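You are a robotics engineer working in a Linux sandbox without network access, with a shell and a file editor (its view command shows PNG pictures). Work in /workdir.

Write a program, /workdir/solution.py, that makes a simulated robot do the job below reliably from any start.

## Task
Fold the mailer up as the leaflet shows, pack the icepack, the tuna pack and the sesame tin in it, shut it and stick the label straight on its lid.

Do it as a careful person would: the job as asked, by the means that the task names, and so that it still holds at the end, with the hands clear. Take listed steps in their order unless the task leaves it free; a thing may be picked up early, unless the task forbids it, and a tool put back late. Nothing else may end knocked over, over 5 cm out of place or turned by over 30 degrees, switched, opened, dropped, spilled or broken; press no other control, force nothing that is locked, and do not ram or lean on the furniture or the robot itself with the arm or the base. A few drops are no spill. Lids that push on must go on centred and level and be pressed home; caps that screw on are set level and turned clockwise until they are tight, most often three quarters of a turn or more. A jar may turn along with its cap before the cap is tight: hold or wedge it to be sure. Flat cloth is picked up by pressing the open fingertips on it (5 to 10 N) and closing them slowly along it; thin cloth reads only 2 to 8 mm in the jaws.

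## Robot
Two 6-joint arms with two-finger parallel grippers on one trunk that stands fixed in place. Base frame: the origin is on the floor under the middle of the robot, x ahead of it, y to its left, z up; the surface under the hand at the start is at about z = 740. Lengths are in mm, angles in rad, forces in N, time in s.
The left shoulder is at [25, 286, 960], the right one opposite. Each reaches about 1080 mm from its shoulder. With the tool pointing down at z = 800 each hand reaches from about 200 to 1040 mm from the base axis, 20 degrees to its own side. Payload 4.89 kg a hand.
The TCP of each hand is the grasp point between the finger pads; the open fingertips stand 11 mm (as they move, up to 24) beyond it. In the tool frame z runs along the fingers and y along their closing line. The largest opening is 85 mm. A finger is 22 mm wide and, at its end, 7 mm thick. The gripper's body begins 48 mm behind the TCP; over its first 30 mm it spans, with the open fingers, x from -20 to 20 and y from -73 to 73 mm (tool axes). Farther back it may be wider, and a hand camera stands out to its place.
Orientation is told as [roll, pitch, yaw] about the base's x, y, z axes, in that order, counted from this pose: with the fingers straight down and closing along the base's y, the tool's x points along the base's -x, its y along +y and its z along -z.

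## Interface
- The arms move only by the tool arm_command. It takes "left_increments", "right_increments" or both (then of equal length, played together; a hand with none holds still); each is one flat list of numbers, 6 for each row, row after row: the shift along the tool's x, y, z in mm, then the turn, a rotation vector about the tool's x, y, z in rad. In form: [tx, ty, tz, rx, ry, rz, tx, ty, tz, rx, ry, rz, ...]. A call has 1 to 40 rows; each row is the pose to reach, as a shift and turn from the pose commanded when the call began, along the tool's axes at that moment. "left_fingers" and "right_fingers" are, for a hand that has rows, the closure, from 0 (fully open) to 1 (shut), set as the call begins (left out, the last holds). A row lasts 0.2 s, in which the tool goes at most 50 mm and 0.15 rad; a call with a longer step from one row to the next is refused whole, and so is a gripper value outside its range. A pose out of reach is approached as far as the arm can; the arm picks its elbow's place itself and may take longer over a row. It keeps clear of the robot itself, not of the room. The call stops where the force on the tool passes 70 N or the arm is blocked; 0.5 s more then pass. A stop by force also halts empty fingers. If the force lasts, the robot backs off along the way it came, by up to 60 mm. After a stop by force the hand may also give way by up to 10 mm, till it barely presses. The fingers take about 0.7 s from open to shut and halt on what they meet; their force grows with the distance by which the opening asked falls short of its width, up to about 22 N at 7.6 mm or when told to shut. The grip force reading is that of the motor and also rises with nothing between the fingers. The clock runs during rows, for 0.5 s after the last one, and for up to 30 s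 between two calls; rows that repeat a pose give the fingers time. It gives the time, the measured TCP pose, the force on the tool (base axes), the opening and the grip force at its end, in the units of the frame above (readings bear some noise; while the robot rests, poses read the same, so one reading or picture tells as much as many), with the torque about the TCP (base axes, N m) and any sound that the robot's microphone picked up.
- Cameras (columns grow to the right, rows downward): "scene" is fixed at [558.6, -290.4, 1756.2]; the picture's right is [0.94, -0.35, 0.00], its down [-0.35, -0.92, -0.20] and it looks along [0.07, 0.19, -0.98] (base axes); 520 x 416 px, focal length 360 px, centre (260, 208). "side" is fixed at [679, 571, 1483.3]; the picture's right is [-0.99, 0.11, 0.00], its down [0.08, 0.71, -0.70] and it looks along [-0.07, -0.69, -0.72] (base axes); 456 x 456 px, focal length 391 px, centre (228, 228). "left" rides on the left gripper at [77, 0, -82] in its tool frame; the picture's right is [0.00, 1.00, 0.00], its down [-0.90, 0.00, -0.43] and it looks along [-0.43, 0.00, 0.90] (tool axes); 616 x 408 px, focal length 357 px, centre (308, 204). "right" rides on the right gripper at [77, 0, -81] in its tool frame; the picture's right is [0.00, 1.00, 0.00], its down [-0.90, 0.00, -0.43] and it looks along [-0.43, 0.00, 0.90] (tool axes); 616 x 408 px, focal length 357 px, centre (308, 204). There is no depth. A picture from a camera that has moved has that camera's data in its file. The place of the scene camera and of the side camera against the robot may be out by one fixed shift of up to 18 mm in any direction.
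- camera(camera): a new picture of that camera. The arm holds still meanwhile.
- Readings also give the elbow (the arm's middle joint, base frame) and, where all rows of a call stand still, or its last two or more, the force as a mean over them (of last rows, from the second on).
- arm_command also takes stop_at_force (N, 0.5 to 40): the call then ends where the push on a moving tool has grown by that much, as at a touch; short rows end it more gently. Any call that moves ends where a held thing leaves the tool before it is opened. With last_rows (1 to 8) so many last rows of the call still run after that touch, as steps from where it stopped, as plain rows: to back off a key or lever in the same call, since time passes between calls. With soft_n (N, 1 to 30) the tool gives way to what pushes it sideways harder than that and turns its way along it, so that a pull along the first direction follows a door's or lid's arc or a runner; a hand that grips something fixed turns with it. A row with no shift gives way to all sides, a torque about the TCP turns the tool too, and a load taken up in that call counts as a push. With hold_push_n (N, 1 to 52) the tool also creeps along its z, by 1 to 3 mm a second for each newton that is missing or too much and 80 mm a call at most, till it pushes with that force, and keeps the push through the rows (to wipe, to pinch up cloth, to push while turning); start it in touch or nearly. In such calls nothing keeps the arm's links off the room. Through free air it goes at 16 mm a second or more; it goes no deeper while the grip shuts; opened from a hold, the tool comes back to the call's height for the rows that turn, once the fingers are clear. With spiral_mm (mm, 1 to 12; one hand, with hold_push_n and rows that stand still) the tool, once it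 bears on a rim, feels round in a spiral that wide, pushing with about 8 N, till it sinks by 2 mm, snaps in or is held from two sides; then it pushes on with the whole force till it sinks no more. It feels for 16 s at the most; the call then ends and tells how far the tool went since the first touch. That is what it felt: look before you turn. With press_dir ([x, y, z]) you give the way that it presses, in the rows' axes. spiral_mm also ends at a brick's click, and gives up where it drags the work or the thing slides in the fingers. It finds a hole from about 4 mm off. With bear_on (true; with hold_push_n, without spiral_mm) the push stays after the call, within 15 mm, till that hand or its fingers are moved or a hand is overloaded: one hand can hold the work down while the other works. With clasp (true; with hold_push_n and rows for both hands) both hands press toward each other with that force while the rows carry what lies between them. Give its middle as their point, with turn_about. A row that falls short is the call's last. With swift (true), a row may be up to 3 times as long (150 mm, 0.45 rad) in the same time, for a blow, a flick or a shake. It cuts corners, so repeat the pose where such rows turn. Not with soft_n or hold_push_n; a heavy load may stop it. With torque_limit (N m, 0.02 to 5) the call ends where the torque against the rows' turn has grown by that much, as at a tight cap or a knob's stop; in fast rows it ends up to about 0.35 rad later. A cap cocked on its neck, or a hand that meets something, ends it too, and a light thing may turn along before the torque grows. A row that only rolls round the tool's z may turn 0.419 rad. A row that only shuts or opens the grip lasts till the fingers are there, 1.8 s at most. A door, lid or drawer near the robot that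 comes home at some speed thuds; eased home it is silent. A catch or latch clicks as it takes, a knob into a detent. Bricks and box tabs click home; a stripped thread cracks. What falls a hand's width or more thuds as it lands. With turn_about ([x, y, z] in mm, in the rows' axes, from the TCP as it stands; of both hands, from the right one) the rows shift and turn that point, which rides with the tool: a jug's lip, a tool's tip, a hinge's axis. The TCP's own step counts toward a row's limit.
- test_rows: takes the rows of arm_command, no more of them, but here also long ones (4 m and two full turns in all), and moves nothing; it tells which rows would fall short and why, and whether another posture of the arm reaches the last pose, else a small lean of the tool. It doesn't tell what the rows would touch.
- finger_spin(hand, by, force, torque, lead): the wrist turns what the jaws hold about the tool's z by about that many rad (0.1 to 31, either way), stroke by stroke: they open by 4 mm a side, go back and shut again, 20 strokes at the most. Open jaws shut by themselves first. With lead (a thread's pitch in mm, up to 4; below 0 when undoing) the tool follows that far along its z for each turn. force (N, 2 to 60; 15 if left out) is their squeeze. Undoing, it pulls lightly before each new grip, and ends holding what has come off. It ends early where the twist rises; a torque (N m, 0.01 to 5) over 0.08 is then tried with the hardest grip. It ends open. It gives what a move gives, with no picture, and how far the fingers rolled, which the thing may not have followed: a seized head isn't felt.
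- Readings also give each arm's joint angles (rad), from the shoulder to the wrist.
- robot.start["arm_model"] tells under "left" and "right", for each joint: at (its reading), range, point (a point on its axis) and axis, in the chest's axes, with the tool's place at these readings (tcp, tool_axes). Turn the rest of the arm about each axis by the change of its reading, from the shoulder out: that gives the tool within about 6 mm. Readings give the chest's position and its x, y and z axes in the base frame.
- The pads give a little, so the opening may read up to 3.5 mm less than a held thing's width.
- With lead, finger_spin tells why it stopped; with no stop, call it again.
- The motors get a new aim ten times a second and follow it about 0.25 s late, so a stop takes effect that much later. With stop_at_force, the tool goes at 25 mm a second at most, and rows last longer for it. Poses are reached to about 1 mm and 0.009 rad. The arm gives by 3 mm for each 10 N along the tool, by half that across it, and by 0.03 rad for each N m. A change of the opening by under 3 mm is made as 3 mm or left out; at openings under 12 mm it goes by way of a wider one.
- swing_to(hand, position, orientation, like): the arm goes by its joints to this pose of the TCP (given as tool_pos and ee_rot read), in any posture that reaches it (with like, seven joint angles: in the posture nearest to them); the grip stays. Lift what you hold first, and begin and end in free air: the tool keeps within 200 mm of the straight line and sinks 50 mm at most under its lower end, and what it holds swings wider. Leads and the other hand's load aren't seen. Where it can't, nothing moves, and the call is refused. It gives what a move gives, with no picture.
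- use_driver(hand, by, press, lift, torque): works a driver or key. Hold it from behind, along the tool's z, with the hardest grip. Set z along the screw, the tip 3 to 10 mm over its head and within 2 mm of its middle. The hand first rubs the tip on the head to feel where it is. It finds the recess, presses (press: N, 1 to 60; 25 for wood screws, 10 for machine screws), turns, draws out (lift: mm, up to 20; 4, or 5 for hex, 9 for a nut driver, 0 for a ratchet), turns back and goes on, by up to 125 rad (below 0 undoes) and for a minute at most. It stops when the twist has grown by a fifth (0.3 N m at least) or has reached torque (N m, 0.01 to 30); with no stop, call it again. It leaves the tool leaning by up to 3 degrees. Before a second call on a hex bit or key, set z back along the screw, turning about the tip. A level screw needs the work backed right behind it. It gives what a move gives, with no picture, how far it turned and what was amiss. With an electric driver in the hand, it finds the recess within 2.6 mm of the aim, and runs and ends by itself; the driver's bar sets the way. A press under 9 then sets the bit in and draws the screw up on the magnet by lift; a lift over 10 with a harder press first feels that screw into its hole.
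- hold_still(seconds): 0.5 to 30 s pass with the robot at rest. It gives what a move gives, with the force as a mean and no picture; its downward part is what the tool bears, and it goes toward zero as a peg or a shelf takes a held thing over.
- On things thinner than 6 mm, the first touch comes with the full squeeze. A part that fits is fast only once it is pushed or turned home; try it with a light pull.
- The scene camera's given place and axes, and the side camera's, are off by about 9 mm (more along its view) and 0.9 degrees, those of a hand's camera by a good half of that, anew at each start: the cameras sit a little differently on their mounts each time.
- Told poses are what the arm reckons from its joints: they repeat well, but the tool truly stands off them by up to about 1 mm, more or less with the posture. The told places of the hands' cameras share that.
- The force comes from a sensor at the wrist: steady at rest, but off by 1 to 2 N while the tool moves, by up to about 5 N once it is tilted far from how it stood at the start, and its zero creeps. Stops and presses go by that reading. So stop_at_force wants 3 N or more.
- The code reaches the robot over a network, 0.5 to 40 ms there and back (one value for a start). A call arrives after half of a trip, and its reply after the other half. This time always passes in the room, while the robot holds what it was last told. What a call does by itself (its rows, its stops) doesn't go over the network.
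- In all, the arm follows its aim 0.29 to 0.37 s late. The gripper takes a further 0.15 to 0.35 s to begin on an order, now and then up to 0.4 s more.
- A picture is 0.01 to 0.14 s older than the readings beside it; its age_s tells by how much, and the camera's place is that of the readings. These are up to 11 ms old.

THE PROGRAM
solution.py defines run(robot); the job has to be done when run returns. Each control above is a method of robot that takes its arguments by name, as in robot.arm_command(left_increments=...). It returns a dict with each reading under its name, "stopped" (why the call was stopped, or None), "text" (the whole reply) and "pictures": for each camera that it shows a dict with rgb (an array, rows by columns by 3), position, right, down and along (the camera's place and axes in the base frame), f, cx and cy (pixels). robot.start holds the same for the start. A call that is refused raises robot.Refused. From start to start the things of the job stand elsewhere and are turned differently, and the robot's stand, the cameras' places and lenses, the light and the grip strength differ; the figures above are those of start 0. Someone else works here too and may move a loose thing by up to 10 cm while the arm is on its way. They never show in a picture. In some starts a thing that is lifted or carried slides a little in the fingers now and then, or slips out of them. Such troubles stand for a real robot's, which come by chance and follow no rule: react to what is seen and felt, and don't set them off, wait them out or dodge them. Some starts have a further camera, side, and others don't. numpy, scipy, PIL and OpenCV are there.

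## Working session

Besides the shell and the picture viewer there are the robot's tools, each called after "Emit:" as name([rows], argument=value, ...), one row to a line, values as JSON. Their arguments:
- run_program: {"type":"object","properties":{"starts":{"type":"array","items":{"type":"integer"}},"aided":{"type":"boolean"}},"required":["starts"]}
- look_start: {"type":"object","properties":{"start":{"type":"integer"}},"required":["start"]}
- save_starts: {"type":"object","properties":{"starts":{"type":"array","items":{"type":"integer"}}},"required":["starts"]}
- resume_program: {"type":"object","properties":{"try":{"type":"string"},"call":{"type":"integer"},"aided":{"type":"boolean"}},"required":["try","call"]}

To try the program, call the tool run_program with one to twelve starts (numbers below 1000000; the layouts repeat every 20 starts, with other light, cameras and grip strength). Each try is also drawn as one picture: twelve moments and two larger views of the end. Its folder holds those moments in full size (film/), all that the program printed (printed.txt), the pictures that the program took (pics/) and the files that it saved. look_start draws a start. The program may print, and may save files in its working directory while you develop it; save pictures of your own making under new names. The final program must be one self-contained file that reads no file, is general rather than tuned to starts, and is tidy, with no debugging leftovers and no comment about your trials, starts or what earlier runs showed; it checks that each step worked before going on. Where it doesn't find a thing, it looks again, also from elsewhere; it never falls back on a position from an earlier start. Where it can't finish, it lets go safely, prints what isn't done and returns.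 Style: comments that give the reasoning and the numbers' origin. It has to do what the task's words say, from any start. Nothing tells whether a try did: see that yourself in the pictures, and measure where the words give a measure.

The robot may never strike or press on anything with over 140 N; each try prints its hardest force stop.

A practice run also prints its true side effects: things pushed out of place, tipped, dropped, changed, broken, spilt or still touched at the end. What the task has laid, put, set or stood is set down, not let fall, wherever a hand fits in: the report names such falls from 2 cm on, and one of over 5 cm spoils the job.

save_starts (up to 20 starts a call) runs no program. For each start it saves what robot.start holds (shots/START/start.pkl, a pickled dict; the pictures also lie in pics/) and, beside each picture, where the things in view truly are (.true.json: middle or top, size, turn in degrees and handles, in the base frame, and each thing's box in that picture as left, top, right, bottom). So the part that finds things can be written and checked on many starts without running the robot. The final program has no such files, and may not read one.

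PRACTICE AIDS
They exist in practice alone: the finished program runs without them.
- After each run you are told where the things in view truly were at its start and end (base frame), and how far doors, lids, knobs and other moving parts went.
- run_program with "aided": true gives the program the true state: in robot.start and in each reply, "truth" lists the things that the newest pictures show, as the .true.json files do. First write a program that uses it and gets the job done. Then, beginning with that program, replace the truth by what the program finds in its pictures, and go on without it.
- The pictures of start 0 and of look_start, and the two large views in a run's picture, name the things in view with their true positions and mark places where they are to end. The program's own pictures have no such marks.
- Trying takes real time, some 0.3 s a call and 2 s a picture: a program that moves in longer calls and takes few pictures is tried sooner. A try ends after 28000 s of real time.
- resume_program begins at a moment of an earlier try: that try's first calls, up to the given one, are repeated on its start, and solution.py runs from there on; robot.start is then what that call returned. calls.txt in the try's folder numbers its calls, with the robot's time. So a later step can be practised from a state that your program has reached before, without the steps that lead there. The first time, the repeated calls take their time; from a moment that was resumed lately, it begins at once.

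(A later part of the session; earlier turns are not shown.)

Emit:
run_program(starts=[27,33,34,36,58,39], aided=true)

```text
start 27: the program ran to its end; ended at 975 s after 493 calls; force stops 0; side effects: none; picture: runs/058_start27/film.png
truly, at the start (base frame, mm): mailer middle [532.0, 47.0, 741.0], turned -96.0 degrees; icepack middle [723.0, 343.0, 752.0], turned -173.0 degrees; mailer inside top [536.0, 46.0, 743.0], turned -96.0 degrees; tuna pack middle [703.0, 507.0, 752.0], turned -173.0 degrees; sesame tin middle [713.0, 425.0, 752.0], turned -173.0 degrees; label middle [661.0, -269.0, 815.0], turned -96.0 degrees; mailer right outer wall middle [519.0, -76.0, 741.0], turned to -0.0 degrees (shut 90.0, open 0.0); mailer right back ear middle [606.0, -69.0, 741.0], turned to 0.0 degrees (shut 90.0, open 0.0); mailer right wall top middle [516.0, -114.0, 741.0], turned to -0.0 degrees (shut 90.0, open 0.0); mailer back wall middle [618.0, 38.0, 741.0], turned to -0.0 degrees (shut 90.0, open 0.0); mailer right inner wall middle [512.0, -151.0, 741.0], turned to -0.0 degrees (shut 90.0, open 0.0); mailer right front ear middle [436.0, -52.0, 741.0], turned to -0.0 degrees (shut 90.0, open 0.0); mailer left inner wall middle [551.0, 245.0, 741.0], turned to -0.0 degrees (shut 90.0, open 0.0); mailer right lid wing middle [691.0, -72.0, 741.0], turned to 0.0 degrees (shut 90.0, open 0.0); mailer front wall middle [446.0, 55.0, 741.0], turned to 0.0 degrees (shut 90.0, open 0.0); mailer lid middle [702.0, 30.0, 741.0], turned to -0.0 degrees (shut 90.0, open 0.0)
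truly, at the end (base frame, mm): mailer middle [506.0, 1.0, 741.0], turned -92.0 degrees; icepack middle [506.0, 4.0, 751.0], turned 88.0 degrees; mailer inside top [510.0, 1.0, 743.0], turned -92.0 degrees; tuna pack middle [509.0, 2.0, 767.0], turned 88.0 degrees; sesame tin middle [507.0, 2.0, 783.0], turned -174.0 degrees; label middle [506.0, -22.0, 811.0], turned -92.0 degrees; mailer right wall top middle [503.0, -84.0, 811.0], turned to 91.9 degrees (shut 90.0, open 0.0); mailer left wall top middle [508.0, 86.0, 811.0], turned to 90.9 degrees (shut 90.0, open 0.0); mailer right lid wing middle [506.0, -75.0, 784.0], turned to 92.9 degrees (shut 90.0, open 0.0); mailer right front ear middle [474.0, -84.0, 775.0], turned to 89.5 degrees (shut 90.0, open 0.0); mailer left lid wing middle [510.0, 76.0, 784.0], turned to 92.7 degrees (shut 90.0, open 0.0); mailer left front ear middle [479.0, 87.0, 775.0], turned to 89.5 degrees (shut 90.0, open 0.0); mailer right outer wall middle [503.0, -88.0, 777.0], turned to 89.6 degrees (shut 90.0, open 0.0); mailer left outer wall middle [508.0, 89.0, 777.0], turned to 89.6 degrees (shut 90.0, open 0.0); mailer right inner wall middle [503.0, -81.0, 777.0], turned to 87.5 degrees (shut 90.0, open 0.0); mailer left inner wall middle [508.0, 82.0, 777.0], turned to 88.5 degrees (shut 90.0, open 0.0)
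truly, parts that move: mailer right outer wall turns from 90 (shut) to 0 (open) degrees: -0 at the start, -0.1 to 90.3 on the way, 89.6 at the end; mailer right back ear turns from 90 (shut) to 0 (open) degrees: 0 at the start, -43.4 to 158.5 on the way, 89.5 at the end; mailer right wall top turns from 90 (shut) to 0 (open) degrees: -0 at the start, -0.1 to 98.2 on the way, 91.9 at the end; mailer back wall turns from 90 (shut) to 0 (open) degrees: -0 at the start, -0 to 153 on the way, 91.1 at the end; mailer right inner wall turns from 90 (shut) to 0 (open) degrees: -0 at the start, -0 to 108.6 on the way, 87.5 at the end; mailer right front ear turns from 90 (shut) to 0 (open) degrees: -0 at the start, -26.8 to 159.1 on the way, 89.5 at the end; mailer left inner wall turns from 90 (shut) to 0 (open) degrees: -0 at the start, -0 to 108.7 on the way, 88.5 at the end; mailer right lid wing turns from 90 (shut) to 0 (open) degrees: 0 at the start, 0 to 170.1 on the way, 92.9 at the end
  !! SETBACK the icepack slipped out of the fingers
The mailer is folded, packed, shut and labelled.

start 33: the program ran to its end; ended at 648 s after 314 calls; force stops 0; side effects: none; picture: runs/058_start33/film.png
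truly, at the start (base frame, mm): mailer middle [726.0, 4.0, 741.0], turned -148.0 degrees; icepack middle [774.0, 299.0, 752.0], turned 94.0 degrees; mailer inside top [728.0, 0.0, 743.0], turned -148.0 degrees; tuna pack middle [940.0, 309.0, 752.0], turned 94.0 degrees; sesame tin middle [857.0, 304.0, 752.0], turned 94.0 degrees; label middle [849.0, -343.0, 815.0], turned -57.0 degrees; mailer right back ear middle [679.0, -125.0, 741.0], turned to 0.0 degrees (shut 90.0, open 0.0); mailer right wall top middle [588.0, -81.0, 741.0], turned to -0.0 degrees (shut 90.0, open 0.0); mailer right inner wall middle [556.0, -101.0, 741.0], turned to -0.0 degrees (shut 90.0, open 0.0); mailer right outer wall middle [621.0, -61.0, 741.0], turned to -0.0 degrees (shut 90.0, open 0.0); mailer right lid wing middle [728.0, -195.0, 741.0], turned to 0.0 degrees (shut 90.0, open 0.0); mailer back wall middle [771.0, -70.0, 741.0], turned to -0.0 degrees (shut 90.0, open 0.0); mailer right front ear middle [590.0, 20.0, 741.0], turned to -0.0 degrees (shut 90.0, open 0.0); mailer lid middle [816.0, -142.0, 741.0], turned to -0.0 degrees (shut 90.0, open 0.0); mailer tuck flap middle [858.0, -211.0, 741.0], turned to -0.0 degrees (shut 90.0, open 0.0); mailer front wall middle [681.0, 77.0, 741.0], turned to 0.0 degrees (shut 90.0, open 0.0)
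truly, at the end (base frame, mm): mailer middle [618.0, -1.0, 741.0], turned -91.0 degrees; icepack middle [620.0, 6.0, 751.0], turned 90.0 degrees; mailer inside top [622.0, -1.0, 743.0], turned -91.0 degrees; tuna pack middle [940.0, 309.0, 752.0], turned 94.0 degrees; sesame tin middle [857.0, 304.0, 752.0], turned 94.0 degrees; label middle [849.0, -343.0, 815.0], turned -57.0 degrees; mailer right lid wing middle [697.0, -105.0, 852.0], turned to 0.0 degrees (shut 90.0, open 0.0); mailer right wall top middle [617.0, -86.0, 812.0], turned to 86.8 degrees (shut 90.0, open 0.0); mailer left lid wing middle [700.0, 101.0, 852.0], turned to 0.7 degrees (shut 90.0, open 0.0); mailer left wall top middle [620.0, 84.0, 812.0], turned to 89.6 degrees (shut 90.0, open 0.0); mailer tuck flap middle [745.0, -3.0, 919.0], turned to 0.5 degrees (shut 90.0, open 0.0); mailer right front ear middle [588.0, -85.0, 775.0], turned to 89.5 degrees (shut 90.0, open 0.0); mailer right outer wall middle [617.0, -89.0, 777.0], turned to 89.6 degrees (shut 90.0, open 0.0); mailer right inner wall middle [617.0, -82.0, 778.0], turned to 92.6 degrees (shut 90.0, open 0.0); mailer lid middle [699.0, -2.0, 853.0], turned to -34.0 degrees (shut 90.0, open 0.0); mailer right back ear middle [646.0, -86.0, 775.0], turned to 89.5 degrees (shut 90.0, open 0.0)
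truly, parts that move: mailer right back ear turns from 90 (shut) to 0 (open) degrees: 0 at the start, -48 to 158.4 on the way, 89.5 at the end; mailer right wall top turns from 90 (shut) to 0 (open) degrees: -0 at the start, -0.1 to 98.4 on the way, 86.8 at the end; mailer right inner wall turns from 90 (shut) to 0 (open) degrees: -0 at the start, -0 to 108.7 on the way, 92.6 at the end; mailer right outer wall turns from 90 (shut) to 0 (open) degrees: -0 at the start, -0.1 to 90.3 on the way, 89.6 at the end; mailer right lid wing turns from 90 (shut) to 0 (open) degrees: 0 at the start, 0 to 0 on the way, 0 at the end; mailer back wall turns from 90 (shut) to 0 (open) degrees: -0 at the start, -0 to 154.2 on the way, 89.4 at the end; mailer right front ear turns from 90 (shut) to 0 (open) degrees: -0 at the start, -27.7 to 160.1 on the way, 89.5 at the end; mailer lid turns from 90 (shut) to 0 (open) degrees: -0 at the start, -69.2 to 17.1 on the way, -34 at the end
  !! SETBACK the left hand fell short of its pose
  !! SETBACK the left hand fell short of its pose
  !! SETBACK the left hand fell short of its pose
Stopped: the left hand fell short of its pose. Not done: packing, shutting, labelling.

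start 34: the program ran to its end; ended at 889 s after 453 calls; force stops 0; side effects: none; picture: runs/058_start34/film.png
truly, at the start (base frame, mm): mailer middle [513.0, -40.0, 741.0], turned -113.0 degrees; icepack middle [825.0, 329.0, 752.0], turned -48.0 degrees; mailer inside top [517.0, -41.0, 743.0], turned -113.0 degrees; tuna pack middle [700.0, 219.0, 752.0], turned -48.0 degrees; sesame tin middle [763.0, 274.0, 752.0], turned -48.0 degrees; label middle [694.0, -414.0, 815.0], turned -64.0 degrees; goods tray middle [763.0, 274.0, 744.0], turned -48.0 degrees; mailer right lid wing middle [631.0, -200.0, 741.0], turned to 0.0 degrees (shut 90.0, open 0.0); label feeder middle [748.0, -387.0, 777.0], turned -64.0 degrees; mailer right back ear middle [550.0, -172.0, 741.0], turned to 0.0 degrees (shut 90.0, open 0.0); mailer lid middle [672.0, -106.0, 741.0], turned to -0.0 degrees (shut 90.0, open 0.0); mailer tuck flap middle [746.0, -137.0, 741.0], turned to -0.0 degrees (shut 90.0, open 0.0); mailer back wall middle [593.0, -73.0, 741.0], turned to -0.0 degrees (shut 90.0, open 0.0); mailer right outer wall middle [466.0, -154.0, 741.0], turned to -0.0 degrees (shut 90.0, open 0.0); mailer right wall top middle [451.0, -189.0, 741.0], turned to -0.0 degrees (shut 90.0, open 0.0); mailer left inner wall middle [590.0, 144.0, 741.0], turned to -0.0 degrees (shut 90.0, open 0.0)
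truly, at the end (base frame, mm): mailer middle [497.0, -88.0, 741.0], turned -93.0 degrees; icepack middle [499.0, -84.0, 751.0], turned -93.0 degrees; mailer inside top [501.0, -89.0, 743.0], turned -93.0 degrees; tuna pack middle [499.0, -88.0, 767.0], turned -93.0 degrees; sesame tin middle [499.0, -88.0, 783.0], turned -51.0 degrees; label middle [496.0, -111.0, 811.0], turned -92.0 degrees; mailer left wall top middle [501.0, -3.0, 811.0], turned to 91.2 degrees (shut 90.0, open 0.0); mailer right wall top middle [493.0, -173.0, 811.0], turned to 93.3 degrees (shut 90.0, open 0.0); mailer left lid wing middle [502.0, -12.0, 784.0], turned to 91.9 degrees (shut 90.0, open 0.0); mailer right lid wing middle [496.0, -164.0, 784.0], turned to 92.3 degrees (shut 90.0, open 0.0); mailer right front ear middle [464.0, -172.0, 775.0], turned to 89.5 degrees (shut 90.0, open 0.0); mailer left front ear middle [471.0, -2.0, 775.0], turned to 89.5 degrees (shut 90.0, open 0.0); mailer left outer wall middle [501.0, 0.0, 777.0], turned to 89.6 degrees (shut 90.0, open 0.0); mailer right outer wall middle [493.0, -177.0, 777.0], turned to 89.6 degrees (shut 90.0, open 0.0); mailer left inner wall middle [500.0, -7.0, 777.0], turned to 88.2 degrees (shut 90.0, open 0.0); mailer right inner wall middle [493.0, -170.0, 777.0], turned to 86.1 degrees (shut 90.0, open 0.0)
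truly, parts that move: mailer right lid wing turns from 90 (shut) to 0 (open) degrees: 0 at the start, 0 to 170.2 on the way, 92.3 at the end; mailer right back ear turns from 90 (shut) to 0 (open) degrees: 0 at the start, -47.1 to 157 on the way, 89.5 at the end; mailer lid turns from 90 (shut) to 0 (open) degrees: -0 at the start, -68.6 to 91.5 on the way, 91.5 at the end; mailer tuck flap turns from 90 (shut) to 0 (open) degrees: -0 at the start, -0 to 120.8 on the way, 88.1 at the end; mailer back wall turns from 90 (shut) to 0 (open) degrees: -0 at the start, -0 to 154.2 on the way, 91.1 at the end; mailer right outer wall turns from 90 (shut) to 0 (open) degrees: -0 at the start, -0.1 to 90.3 on the way, 89.6 at the end; mailer right wall top turns from 90 (shut) to 0 (open) degrees: -0 at the start, -0.1 to 97 on the way, 93.3 at the end; mailer left inner wall turns from 90 (shut) to 0 (open) degrees: -0 at the start, -0 to 108.8 on the way, 88.2 at the end
The mailer is folded, packed, shut and labelled.

start 36: the program ran to its end; ended at 891 s after 433 calls; force stops 0; side effects: none; picture: runs/058_start36/film.png
truly, at the start (base frame, mm): mailer middle [607.0, -165.0, 741.0], turned -108.0 degrees; icepack middle [805.0, 316.0, 752.0], turned 23.0 degrees; mailer inside top [610.0, -166.0, 743.0], turned -108.0 degrees; tuna pack middle [869.0, 163.0, 752.0], turned 23.0 degrees; sesame tin middle [837.0, 240.0, 752.0], turned 23.0 degrees; label middle [762.0, -519.0, 815.0], turned -53.0 degrees; label feeder middle [810.0, -483.0, 777.0], turned -53.0 degrees; mailer right lid wing middle [736.0, -316.0, 741.0], turned to 0.0 degrees (shut 90.0, open 0.0); mailer right back ear middle [653.0, -294.0, 741.0], turned to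 0.0 degrees (shut 90.0, open 0.0); mailer right inner wall middle [544.0, -354.0, 741.0], turned to -0.0 degrees (shut 90.0, open 0.0); mailer right wall top middle [555.0, -318.0, 741.0], turned to -0.0 degrees (shut 90.0, open 0.0); mailer right outer wall middle [568.0, -282.0, 741.0], turned to -0.0 degrees (shut 90.0, open 0.0); mailer lid middle [769.0, -219.0, 741.0], turned to -0.0 degrees (shut 90.0, open 0.0); mailer back wall middle [689.0, -192.0, 741.0], turned to -0.0 degrees (shut 90.0, open 0.0); mailer tuck flap middle [846.0, -244.0, 741.0], turned to -0.0 degrees (shut 90.0, open 0.0); mailer right front ear middle [492.0, -240.0, 741.0], turned to -0.0 degrees (shut 90.0, open 0.0)
truly, at the end (base frame, mm): mailer middle [570.0, -1.0, 741.0], turned -91.0 degrees; icepack middle [571.0, 4.0, 751.0], turned -90.0 degrees; mailer inside top [574.0, -1.0, 743.0], turned -91.0 degrees; tuna pack middle [572.0, -1.0, 767.0], turned -90.0 degrees; sesame tin middle [570.0, -1.0, 783.0], turned 23.0 degrees; label middle [570.0, -24.0, 811.0], turned -91.0 degrees; mailer right wall top middle [568.0, -86.0, 811.0], turned to 90.8 degrees (shut 90.0, open 0.0); mailer left wall top middle [571.0, 84.0, 812.0], turned to 88.0 degrees (shut 90.0, open 0.0); mailer right front ear middle [539.0, -86.0, 775.0], turned to 89.5 degrees (shut 90.0, open 0.0); mailer right lid wing middle [570.0, -76.0, 784.0], turned to 94.2 degrees (shut 90.0, open 0.0); mailer left lid wing middle [573.0, 75.0, 784.0], turned to 92.0 degrees (shut 90.0, open 0.0); mailer left front ear middle [542.0, 84.0, 775.0], turned to 89.5 degrees (shut 90.0, open 0.0); mailer right outer wall middle [568.0, -90.0, 777.0], turned to 89.6 degrees (shut 90.0, open 0.0); mailer left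 outer wall middle [571.0, 87.0, 777.0], turned to 89.6 degrees (shut 90.0, open 0.0); mailer right inner wall middle [568.0, -83.0, 777.0], turned to 88.6 degrees (shut 90.0, open 0.0); mailer left inner wall middle [571.0, 80.0, 778.0], turned to 91.4 degrees (shut 90.0, open 0.0)
truly, parts that move: mailer right lid wing turns from 90 (shut) to 0 (open) degrees: 0 at the start, 0 to 171 on the way, 94.2 at the end; mailer right back ear turns from 90 (shut) to 0 (open) degrees: 0 at the start, -44.8 to 157.7 on the way, 89.5 at the end; mailer right inner wall turns from 90 (shut) to 0 (open) degrees: -0 at the start, -0 to 108.2 on the way, 88.6 at the end; mailer right wall top turns from 90 (shut) to 0 (open) degrees: -0 at the start, -0 to 98 on the way, 90.8 at the end; mailer right outer wall turns from 90 (shut) to 0 (open) degrees: -0 at the start, -0.1 to 90.3 on the way, 89.6 at the end; mailer lid turns from 90 (shut) to 0 (open) degrees: -0 at the start, -68.7 to 91.5 on the way, 91.5 at the end; mailer back wall turns from 90 (shut) to 0 (open) degrees: -0 at the start, -0 to 153.5 on the way, 91.1 at the end; mailer tuck flap turns from 90 (shut) to 0 (open) degrees: -0 at the start, -0 to 120.5 on the way, 88.1 at the end
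The mailer is folded, packed, shut and labelled.

start 58: the program ran to its end; ended at 882 s after 434 calls; force stops 0; side effects: none; picture: runs/058_start58/film.png
truly, at the start (base frame, mm): mailer middle [535.0, -27.0, 741.0], turned -94.0 degrees; icepack middle [762.0, 277.0, 752.0], turned -163.0 degrees; mailer inside top [539.0, -27.0, 743.0], turned -94.0 degrees; tuna pack middle [713.0, 436.0, 752.0], turned -163.0 degrees; sesame tin middle [738.0, 356.0, 752.0], turned -163.0 degrees; label middle [607.0, -457.0, 815.0], turned -104.0 degrees; mailer right back ear middle [612.0, -140.0, 741.0], turned to 0.0 degrees (shut 90.0, open 0.0); mailer right inner wall middle [521.0, -226.0, 741.0], turned to -0.0 degrees (shut 90.0, open 0.0); mailer right wall top middle [524.0, -188.0, 741.0], turned to -0.0 degrees (shut 90.0, open 0.0); mailer right lid wing middle [698.0, -141.0, 741.0], turned to 0.0 degrees (shut 90.0, open 0.0); mailer right outer wall middle [527.0, -150.0, 741.0], turned to -0.0 degrees (shut 90.0, open 0.0); label feeder middle [665.0, -471.0, 777.0], turned -104.0 degrees; mailer back wall middle [622.0, -33.0, 741.0], turned to -0.0 degrees (shut 90.0, open 0.0); mailer right front ear middle [443.0, -128.0, 741.0], turned to -0.0 degrees (shut 90.0, open 0.0); mailer lid middle [706.0, -39.0, 741.0], turned to -0.0 degrees (shut 90.0, open 0.0); mailer left inner wall middle [549.0, 172.0, 741.0], turned to -0.0 degrees (shut 90.0, open 0.0)
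truly, at the end (base frame, mm): mailer middle [508.0, -1.0, 741.0], turned -93.0 degrees; icepack middle [510.0, 2.0, 751.0], turned 88.0 degrees; mailer inside top [512.0, -2.0, 743.0], turned -93.0 degrees; tuna pack middle [511.0, -1.0, 767.0], turned 87.0 degrees; sesame tin middle [511.0, 0.0, 783.0], turned -164.0 degrees; label middle [508.0, -24.0, 811.0], turned -93.0 degrees; mailer right wall top middle [504.0, -87.0, 811.0], turned to 93.0 degrees (shut 90.0, open 0.0); mailer left wall top middle [512.0, 84.0, 811.0], turned to 93.3 degrees (shut 90.0, open 0.0); mailer right lid wing middle [507.0, -78.0, 784.0], turned to 91.5 degrees (shut 90.0, open 0.0); mailer right front ear middle [475.0, -85.0, 775.0], turned to 89.5 degrees (shut 90.0, open 0.0); mailer left lid wing middle [514.0, 75.0, 784.0], turned to 92.0 degrees (shut 90.0, open 0.0); mailer left front ear middle [483.0, 85.0, 775.0], turned to 89.5 degrees (shut 90.0, open 0.0); mailer right outer wall middle [504.0, -90.0, 777.0], turned to 89.6 degrees (shut 90.0, open 0.0); mailer left outer wall middle [512.0, 87.0, 777.0], turned to 89.6 degrees (shut 90.0, open 0.0); mailer right inner wall middle [504.0, -83.0, 777.0], turned to 86.4 degrees (shut 90.0, open 0.0); mailer left inner wall middle [512.0, 80.0, 777.0], turned to 86.1 degrees (shut 90.0, open 0.0)
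truly, parts that move: mailer right back ear turns from 90 (shut) to 0 (open) degrees: 0 at the start, -45.2 to 157.8 on the way, 89.5 at the end; mailer right inner wall turns from 90 (shut) to 0 (open) degrees: -0 at the start, -0 to 110.2 on the way, 86.4 at the end; mailer right wall top turns from 90 (shut) to 0 (open) degrees: -0 at the start, -0 to 94.4 on the way, 93 at the end; mailer right lid wing turns from 90 (shut) to 0 (open) degrees: 0 at the start, 0 to 170.5 on the way, 91.5 at the end; mailer right outer wall turns from 90 (shut) to 0 (open) degrees: -0 at the start, -0.1 to 90.3 on the way, 89.6 at the end; mailer back wall turns from 90 (shut) to 0 (open) degrees: -0 at the start, -0 to 153.5 on the way, 91.1 at the end; mailer right front ear turns from 90 (shut) to 0 (open) degrees: -0 at the start, -26.3 to 159.6 on the way, 89.5 at the end; mailer lid turns from 90 (shut) to 0 (open) degrees: -0 at the start, -68.8 to 91.5 on the way, 91.5 at the end
The mailer is folded, packed, shut and labelled.

start 39: the program ran to its end; ended at 935 s after 468 calls; force stops 0; side effects: none; picture: runs/058_start39/film.png
truly, at the start (base frame, mm): mailer middle [677.0, -5.0, 741.0], turned -77.0 degrees; icepack middle [755.0, 338.0, 752.0], turned -90.0 degrees; mailer inside top [681.0, -4.0, 743.0], turned -77.0 degrees; tuna pack middle [589.0, 337.0, 752.0], turned -90.0 degrees; sesame tin middle [672.0, 337.0, 752.0], turned -90.0 degrees; label middle [765.0, -362.0, 815.0], turned -100.0 degrees; mailer left inner wall middle [632.0, 189.0, 741.0], turned to -0.0 degrees (shut 90.0, open 0.0); mailer right front ear middle [619.0, -129.0, 741.0], turned to -0.0 degrees (shut 90.0, open 0.0); goods tray middle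 [672.0, 337.0, 744.0], turned -90.0 degrees; mailer left wall top middle [640.0, 153.0, 741.0], turned to -0.0 degrees (shut 90.0, open 0.0); mailer front wall middle [593.0, -25.0, 741.0], turned to 0.0 degrees (shut 90.0, open 0.0); mailer left outer wall middle [649.0, 115.0, 741.0], turned to -0.0 degrees (shut 90.0, open 0.0); mailer left front ear middle [570.0, 80.0, 741.0], turned to -0.0 degrees (shut 90.0, open 0.0); mailer right outer wall middle [705.0, -125.0, 741.0], turned to -0.0 degrees (shut 90.0, open 0.0); mailer right wall top middle [714.0, -163.0, 741.0], turned to -0.0 degrees (shut 90.0, open 0.0); mailer right inner wall middle [722.0, -199.0, 741.0], turned to -0.0 degrees (shut 90.0, open 0.0)
truly, at the end (base frame, mm): mailer middle [571.0, -131.0, 741.0], turned -89.0 degrees; icepack middle [570.0, -128.0, 751.0], turned -89.0 degrees; mailer inside top [575.0, -131.0, 743.0], turned -89.0 degrees; tuna pack middle [572.0, -134.0, 767.0], turned -88.0 degrees; sesame tin middle [571.0, -132.0, 783.0], turned -87.0 degrees; label middle [572.0, -154.0, 811.0], turned -88.0 degrees; mailer left wall top middle [569.0, -46.0, 812.0], turned to 88.8 degrees (shut 90.0, open 0.0); mailer right wall top middle [573.0, -216.0, 812.0], turned to 88.2 degrees (shut 90.0, open 0.0); mailer left lid wing middle [571.0, -56.0, 784.0], turned to 93.4 degrees (shut 90.0, open 0.0); mailer left front ear middle [540.0, -47.0, 775.0], turned to 89.5 degrees (shut 90.0, open 0.0); mailer right lid wing middle [575.0, -207.0, 784.0], turned to 92.9 degrees (shut 90.0, open 0.0); mailer right front ear middle [544.0, -217.0, 775.0], turned to 89.5 degrees (shut 90.0, open 0.0); mailer left outer wall middle [569.0, -43.0, 777.0], turned to 89.6 degrees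 (shut 90.0, open 0.0); mailer right outer wall middle [573.0, -220.0, 777.0], turned to 89.6 degrees (shut 90.0, open 0.0); mailer left inner wall middle [569.0, -50.0, 778.0], turned to 90.6 degrees (shut 90.0, open 0.0); mailer right inner wall middle [573.0, -212.0, 778.0], turned to 91.2 degrees (shut 90.0, open 0.0)
truly, parts that move: mailer left inner wall turns from 90 (shut) to 0 (open) degrees: -0 at the start, -0.1 to 108.4 on the way, 90.6 at the end; mailer right front ear turns from 90 (shut) to 0 (open) degrees: -0 at the start, -27.8 to 158.5 on the way, 89.5 at the end; mailer left wall top turns from 90 (shut) to 0 (open) degrees: -0 at the start, -0 to 98.2 on the way, 88.8 at the end; mailer front wall turns from 90 (shut) to 0 (open) degrees: 0 at the start, 0 to 149.2 on the way, 89.3 at the end; mailer left outer wall turns from 90 (shut) to 0 (open) degrees: -0 at the start, -0.1 to 90.3 on the way, 89.6 at the end; mailer left front ear turns from 90 (shut) to 0 (open) degrees: -0 at the start, -27.8 to 158.5 on the way, 89.5 at the end; mailer right outer wall turns from 90 (shut) to 0 (open) degrees: -0 at the start, -0.1 to 90.3 on the way, 89.6 at the end; mailer right wall top turns from 90 (shut) to 0 (open) degrees: -0 at the start, -0 to 95.2 on the way, 88.2 at the end
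The mailer is folded, packed, shut and labelled.
```

```bash
cd /workdir; dev/sum 058 | grep -v "fold_side_wall\|front=[78]" | head -40; awk '/^== tuna/{p=1} p' runs/058_start33/log.txt | cut -c1-170 | head -40; grep -n "hover_over\|pick_up" runs/058_start33/log.txt | head
```

```text
#### runs/058_start27
== icepack left call 232 t 465.2
  !! SETBACK the icepack slipped out of the fingers
#### runs/058_start33
== tuna pack left call 296 t 618.1
  !! SETBACK the left hand fell short of its pose
  !! SETBACK the left hand fell short of its pose
  !! SETBACK the left hand fell short of its pose
Stopped: the left hand fell short of its pose. Not done: packing, shutting, labelling.
#### runs/058_start34
== fold_ears right call 99 t 208.4
  look@124 seen=True misfit=0.0001 0.2s [507.7  -2.   -0.5] err[-1.3 -0.  -0.5] lfe=2(-10)
== fold_ears left call 125 t 255.7
  look@133 seen=True misfit=0.0000 0.2s [509.1 -76.    0.3] err[-0.9  0.  -0.7] lfe=1(-10)
  look@142 seen=True misfit=0.0000 0.2s [506.1 -88.6   0.2] err[-0.9 -0.6  0.2] lfe=1(-10)
#### runs/058_start36
== fold_ears right call 99 t 216.6
  look@115 seen=True misfit=0.0001 0.2s [584.9 -31.4  -4.7] err[-0.1  0.6 -0.7] lfe=0(-10)
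#### runs/058_start39
#### runs/058_start58
== tuna pack left call 296 t 618.1
   297 pinch_front_wall:1012 t621 |r [-55 70 108] F[0 -1 1] g57.7
  check_unmoved@298 support=150 moved 0.4 
   299 pinch_front_wall:1014 t623 |r [-52 45 48] F[0 -1 1] g57.7
   300 pinch_front_wall:1015 t626 |r [-52 45 48] F[0 -1 1] g3.0
   301 hover_over:1330 t629 |l [-11 21 144] F[0 -1 0] g64.4
  !! SETBACK the left hand fell short of its pose
   302 relax left None
   303 back_off:1644 t632 |l [-11 21 144] F[-1 -1 0] g76.2
   304 back_off:1645 t633 |l [-13 24 157] F[-1 -1 0] g76.2
  !! SETBACK the left hand fell short of its pose
   305 relax right None
   306 back_off:1644 t636 |r [-375 344 48] F[0 -1 1] g14.8
   307 back_off:1645 t637 |r [-376 369 116] F[0 -1 0] g14.8
   308 back_off:1646 t639 |r [-376 369 251] F[0 -1 0] g14.8
   309 stand_by:888 t642 |l [-60 -167 220] F[0 2 -2] g0.0 |r [-56 151 280] F[-1 -1 0] g0.0
  !! SETBACK the left hand fell short of its pose
   310 relax left None
   311 back_off:1644 t645 |l [-60 -167 219] F[0 2 -1] g11.8
   312 back_off:1645 t646 |l [-58 -195 286] F[0 2 -2] g11.8
   313 back_off:1646 t647 |l [-58 -195 286] F[0 2 -2] g11.8
   314 relax right None
Stopped: the left hand fell short of its pose. Not done: packing, shutting, labelling.
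293:   270 hover_over:1330 t574 |l [0 20 143] F[-1 0 0] g68.5
295:   272 hover_over:1336 t577 |l [0 0 32] F[0 0 0] g68.5
297:   274 pick_up:1352 t578 |l [0 -37 29] F[0 2 -1] g68.5
298:   275 pick_up:1354 t581 |l [0 -37 1] F[0 1 0] g68.5 touch
299:   276 pick_up:1357 t582 |l [0 -37 9] F[-1 1 -1] g68.5
300:   277 pick_up:1358 t585 |l [0 -37 9] F[-1 1 -1] g52.5
302:   278 pick_up:1362 t587 |l [0 -37 46] F[-1 1 -2] g52.5
330:   301 hover_over:1330 t629 |l [-11 21 144] F[0 -1 0] g64.4
```

```bash
cd /workdir && awk '/^== icepack/{p=1} /^== tuna/{p=0} p' runs/058_start27/log.txt | grep -v "stand_by\|look_over\|front_wall\|relax\|check_unmoved\|back_off" | cut -c1-170; cat dev/sim.py | head -80
```

```text
== icepack left call 232 t 465.2
   237 hover_over:1330 t477 |l [0 19 142] F[-1 0 0] g67.6
  icepack@238 [723.6 342.4   6.8] ([723.0, 343.0, 752.0], 7.0, 0)
   239 hover_over:1336 t482 |l [-1 1 32] F[0 0 0] g67.6
  icepack@240 [720.9 342.7   7.1] ([723.0, 343.0, 752.0], 7.0, 0)
   241 pick_up:1352 t483 |l [0 -37 29] F[1 0 0] g68.1
   242 pick_up:1354 t486 |l [0 -36 0] F[0 0 1] g68.1 touch
   243 pick_up:1357 t488 |l [0 -37 8] F[1 0 0] g68.1
   244 pick_up:1358 t490 |l [0 -37 8] F[1 -1 0] g52.0
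      moved: icepack [723.0, 342.0, 752.0] -173.0 -> [723.0, 342.0, 791.0] -173.0 tilt 0
   245 pick_up:1362 t492 |l [0 -37 47] F[0 -1 -1] g52.0
      moved: icepack [723.0, 342.0, 790.0] -173.0 -> [508.0, 172.0, 790.0] 90.0 tilt 0
   247 pack:1391 t497 |l [0 -207 47] F[0 0 -1] g52.0
      moved: icepack [508.0, 172.0, 790.0] 90.0 -> [509.0, 173.0, 748.0] 91.0 tilt 0
   248 pack:1391 t499 |l [0 -206 121] F[0 0 0] g44.5 heldleft
   249 pack:1391 t501 |l [0 -37 122] F[0 0 0] g44.5
  !! SETBACK the icepack slipped out of the fingers
  look@259 seen=True misfit=0.0000 0.1s [507.5   2.1  -0.4] err[ 0.5  0.1 -0.4] 
   261 is_packed:1405 t520 |l [-11 -11 175] F[-1 0 0] g85.3
  icepack@262 None ([509.0, 173.0, 748.0], -89.0, 0)
  icepack@265 [508.3 173.1 -90. ] ([509.0, 173.0, 748.0], -89.0, 0)
  look@271 seen=True misfit=0.0000 0.1s [507.5   1.9  -0.4] err[ 0.5 -0.1 -0.4] 
   277 hover_over:1330 t543 |l [0 19 142] F[0 0 0] g67.6
  icepack@278 [509.2 172.8 -89.2] ([509.0, 173.0, 748.0], -89.0, 0)
   279 hover_over:1336 t546 |l [1 0 32] F[0 0 0] g67.6
  icepack@280 [509.2 176.8 -89.2] ([509.0, 173.0, 748.0], -89.0, 0)
   281 pick_up:1352 t548 |l [1 -37 29] F[0 0 0] g67.6
   282 pick_up:1354 t551 |l [0 -37 -4] F[0 0 2] g68.1 touch
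   283 pick_up:1357 t552 |l [0 -38 5] F[0 0 0] g68.1
   284 pick_up:1358 t555 |l [0 -38 5] F[0 0 0] g52.0
      moved: icepack [509.0, 173.0, 748.0] 90.0 -> [509.0, 173.0, 790.0] 90.0 tilt 0
   285 pick_up:1362 t557 |l [0 -38 47] F[0 0 0] g52.0
   286 pack:1391 t558 |l [0 -207 46] F[0 0 0] g52.0
      moved: icepack [508.0, 171.0, 789.0] 89.0 -> [507.0, 3.0, 855.0] 89.0 tilt 17
   288 pack:1391 t562 |l [0 -38 122] F[0 -1 -1] g52.0
      moved: icepack [507.0, 3.0, 855.0] 89.0 -> [507.0, 3.0, 787.0] 89.0 tilt 17
   289 pack:1391 t564 |l [0 -38 55] F[0 0 0] g52.0
      moved: icepack [507.0, 3.0, 787.0] 89.0 -> [508.0, 3.0, 766.0] 89.0 tilt 17
   290 pack:1393 t567 |l [1 -38 34] F[0 0 1] g52.0 touch
   291 pack:1394 t568 |l [1 -38 36] F[0 0 0] g52.0
      moved: icepack [508.0, 3.0, 768.0] 89.0 -> [508.0, 5.0, 751.0] 90.0 tilt 0
   292 pack:1395 t570 |l [1 -38 36] F[0 0 1] g55.9
   294 pack:1397 t573 |l [-10 -38 166] F[0 0 1] g55.9
  look@299 seen=True misfit=0.0000 0.1s [507.1   1.5  -0.8] err[0.1 0.5 0.2] 
   301 is_packed:1405 t585 |l [-11 -10 176] F[0 -1 1] g85.3
  icepack@302 [507.8   6.1  89.2] ([508.0, 5.0, 751.0], -90.0, 0)
"""Offline: the final code on the MuJoCo stand-in, perception replaced."""
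import sys,glob; sys.path.insert(0,'/workdir/dev')
exec(''.join(open(f).read() for f in sorted(glob.glob('/workdir/src/*.py'))))
SHORT={'mailer front wall':'FW','mailer back wall':'BW','mailer lid':'LID','mailer tuck flap':'TUCK'}
MINE={'front':'FW','back':'BW','lid':'LID','tuck':'TUCK'}
for s_,c_ in (('left','L'),('right','R')):
    for n_,m_,k_ in (('front ear','front ear','fe'),('back ear','back ear','be'),('outer wall','outer','out'),('wall top','top','top'),('inner wall','inner','in'),('lid wing','wing','wing')):
        SHORT[f'mailer {s_} {n_}']=c_+k_; MINE[f'{s_} {m_}']=c_+k_
from fake import Fake
import fake as F
np.set_printoptions(suppress=True,linewidth=200,precision=1)
def require(c,m): pass
Hand.view=lambda s:None
_grip=Hand.grip
Hand.grip=lambda s,gap,dwell=4:_grip(s,gap or 3,dwell)
class NoRoom:
    def best_place(s,sw,now): return now,0
    def way(s,a,b,sw): return [b]
class SimJob(Job):
    def check_unmoved(s,*a): pass
    def lift_by_edge(s,c,*a):
        pad=super().lift_by_edge(c,*a); s.arms.robot.put(**({'BW':10} if c is BACK else {'FW':15})); return pad
    def look(s,expected=None,hands=None):
        s.stand_by(*(hands or ())); r=s.arms.robot
        if expected:
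            print('  got',{k:round(np.degrees(r.d.qpos[r.J.index(MINE[k])])) for k in expected})
            r.put(**{MINE[k]:v for k,v in expected.items()}); s.mailer=s.mailer.folded(expected)
            for k in expected:
                if 'inner' in k: c=MINE[k][0]; r.latch('BW','FW',*[c+k for k in('fe','be','out','top','in')]); s.mailer=s.mailer.folded({'back':89})
    def achieve(s,side,action,*a,**k):
        print('==',getattr(action,'__name__','pack'),side); s.marks.append((getattr(action,'__name__','pack'),side,len(s.arms.robot.trace)))
        k['check']=None; super().achieve(side,action,*a,**k)
    def first_place(s): return "right",s.mailer.place
    def look_at_label(s):
        s.arms.frame=Frame(s.label._replace(yaw=0),1); s.worker.move(camera_at((0,10,300),(0,0,FEEDER_HEIGHT),-EY),gap=0); s.arms.frame=Frame(s.label,1)
    def label_slip(s,v): return Pose(np.zeros(3),np.eye(3))
def fit_mailer(v,g,*a,**k): return g,999
def new(k=3,c=(530,-29),yaw=0):
    import json,pickle
    r=Fake(k,c,np.radians(yaw)); r.quiet=True; j=SimJob(r); j.marks=[]; j.mailer=Mailer(Place(*c,yaw),{}); j.room=NoRoom(); j.take_sides('right')
    T={t['name']:t for f in glob.glob(f'/workdir/shots/{k}/pics/*.true.json') for t in json.load(open(f))['things']}
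    j.goods={g:Place(*T[g.name]['centre'][:2],T[g.name]['yaw']) for g in GOODS}; j.label=Place(*T['label']['centre'][:2],T['label']['yaw']+90); j.T=T
    global find_good
    find_good=lambda v,g,t:j.goods[g]
    return r,j
exec(sys.stdin.read())
```

```bash
cd /workdir; wc -l src/*; cat src/10_base* src/20_model*
```

```text
   79 src/10_base.py
   95 src/20_model.py
  309 src/30_vision.py
  232 src/40_arms.py
  104 src/50_room.py
  502 src/60_job.py
  390 src/70_job2.py
 1711 total
"""Fold a roll-end mailer from its flat blank, pack it, shut it and label it.

Lengths are in mm, angles in degrees and forces in N. Most poses are given in the mailer's
frame: the origin is on the table under the middle of its floor, x points toward the lid,
y to the left and z up. One hand works while the other holds the mailer. Every fold is
written for a worker on the -y side; the other side's fold is its mirror image.
"""
import re
from collections import namedtuple
from contextlib import suppress
from functools import partial
from itertools import product

import cv2
import numpy as np
from scipy.spatial.transform import Rotation

TABLE = 740.0
EX, EY, UP = np.eye(3)


class Setback(Exception):
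    """A step did not have its effect."""


# ---------------------------------------------------------------- geometry

def vec(*values):
    return np.array(values, float)


def unit(v):
    return np.asarray(v, float) / np.linalg.norm(v)


def sin(angle):
    return np.sin(np.radians(angle))


def cos(angle):
    return np.cos(np.radians(angle))


def turn(axis, angle):
    return Rotation.from_rotvec(np.radians(angle) * np.asarray(axis, float)).as_matrix()


def wrap(angle, period=360):
    return (angle + period / 2) % period - period / 2


def steps(first, last, size):
    """Values from first to last, both included, at most size apart."""
    return np.linspace(first, last, max(int(np.ceil(abs(last - first) / size)), 1) + 1)


class Place(namedtuple("Place", "x y yaw")):
    """Where a thing stands on the table, in the base frame."""

    @property
    def origin(self):
        return vec(self.x, self.y, TABLE)

    @property
    def axes(self):
        return turn(UP, self.yaw)

    def to_base(self, points):
        return np.asarray(points, float) @ self.axes.T + self.origin

    def from_base(self, points):
        return (np.asarray(points, float) - self.origin) @ self.axes

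    def distance(self, other, radius=100):
        """About how far a point at that radius lies from its counterpart at the other place."""
        swing = np.radians(abs(wrap(self.yaw - other.yaw))) * radius
        return np.hypot(self.x - other.x, self.y - other.y) + swing


# ---------------------------------------------------------------- the mailer

CARD = 3.0
Panel = namedtuple("Panel", "parent hinge axis outline")


def blank_panels():
    """The blank as measured from above: each panel's parent, crease and flat outline."""
    def both_halves(half):
        return half + [(x, -y) for x, y in reversed(half)]

    panels = {
        "floor": Panel(None, (0, 0), EX, both_halves([(-51.5, 88.5), (51.5, 88.5)])),
        "front": Panel("floor", (-51.5, 0), EY, both_halves([
            (-111, 0), (-112.5, 5.5), (-116.5, 9.5), (-122, 11), (-122, 85), (-51.5, 85)])),
        "back": Panel("floor", (51.5, 0), -EY, both_halves([(51.5, 85), (121.5, 85)])),
        "lid": Panel("back", (121.5, 0), -EY, both_halves([(121.5, 79), (221.5, 79)])),
        "tuck": Panel("lid", (221.5, 0), -EY, both_halves([
            (221.5, 73.3), (265, 73.3), (272.7, 71.5), (279, 67), (283.5, 60.7), (285.5, 53)])),
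    }
    ear = [(55, 85), (120, 85), (118.6, 109.5), (104.2, 133.8), (58.5, 133.8), (55, 130)]
    beside = {
        "front ear": ("front", 85, [(-x, y) for x, y in ear]),
        "back ear": ("back", 85, ear),
        "outer": ("floor", 88.5, [(-53.2, 88.5), (53.2, 88.5), (53.2, 159.5), (-53.2, 159.5)]),
        "top": ("{} outer", 158, [(-49.3, 158), (49.3, 158), (49.3, 165), (-49.3, 165)]),
        "inner": ("{} top", 165, [(-49.3, 165), (49.3, 165), (46.3, 234.5), (-46.3, 234.5)]),
        "wing": ("lid", 79, [(123, 79), (129.5, 97.5), (135.3, 108), (141, 116), (155, 130), (167, 139),
                             (194, 139), (215, 79)]),
    }
    for side, sign in (("left", 1), ("right", -1)):
        for name, (parent, y, outline) in beside.items():
            panels[f"{side} {name}"] = Panel(parent.format(side), (0, sign * y), sign * EX,
                                             [(x, sign * y) for x, y in outline])
    return panels


PANELS = blank_panels()
CREASES = [name for name, panel in PANELS.items() if panel.parent]


def panel_frames(folds):
    """For these crease angles, each panel's rotation and shift from its flat position."""
    frames = {"floor": (np.eye(3), np.zeros(3))}
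    for name in CREASES:
        panel = PANELS[name]
        axes, shift = frames[panel.parent]
        hinge, fold = vec(*panel.hinge, CARD / 2), turn(panel.axis, folds.get(name, 0))
        frames[name] = axes @ fold, shift + axes @ (hinge - fold @ hinge)
    return frames


def rim_points(outline, spacing):
    """Points along an outline, clear of its corners, and the outward normal at each."""
    corners = np.array(outline, float)
    sense = np.sign(cv2.contourArea(corners.astype(np.float32), oriented=True))
    points, normals = [], []
    for a, b in zip(corners, np.roll(corners, -1, axis=0)):
        count = int(np.linalg.norm(b - a) / spacing)
        for i in range(count):
            points.append((*(a + (b - a) * (i + 0.5) / count), 0))
            normals.append(sense * np.cross((*unit(b - a), 0), UP))
    return np.reshape(points, (-1, 3)), np.reshape(normals, (-1, 3))


def face_points(outline, spacing):
    """A grid of points inside an outline."""
    corners = np.array(outline, np.float32)
    (x0, y0), (x1, y1) = corners.min(0) + 3, corners.max(0) - 3
    return np.array([(x, y, CARD / 2) for x in steps(x0, x1, spacing) for y in steps(y0, y1, spacing)
                     if cv2.pointPolygonTest(corners, (float(x), float(y)), False) > 0])


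RIMS = {name: rim_points(panel.outline, 7) for name, panel in PANELS.items()}
FACES = {name: face_points(panel.outline, 25) for name, panel in PANELS.items()}


class Mailer(namedtuple("Mailer", "place folds tilt", defaults=[(0, 0, 0)])):
    """The mailer's place, its crease angles, and the rise, roll and pitch of its floor."""

    def frames(self):
        """Each panel's rotation and shift from the flat blank's coordinates to the base frame."""
        rise, roll, pitch = self.tilt
        axes = self.place.axes @ turn(EX, roll) @ turn(EY, pitch)
        origin = self.place.origin + UP * rise
        return {name: (axes @ a, origin + axes @ t) for name, (a, t) in panel_frames(self.folds).items()}

    def folded(self, folds):
        return self._replace(folds={**self.folds, **folds})

    def points(self):
        """Points all over the card, in the mailer's frame."""
        return np.vstack([FACES[name] @ axes.T + shift for name, (axes, shift) in panel_frames(self.folds).items()])
```

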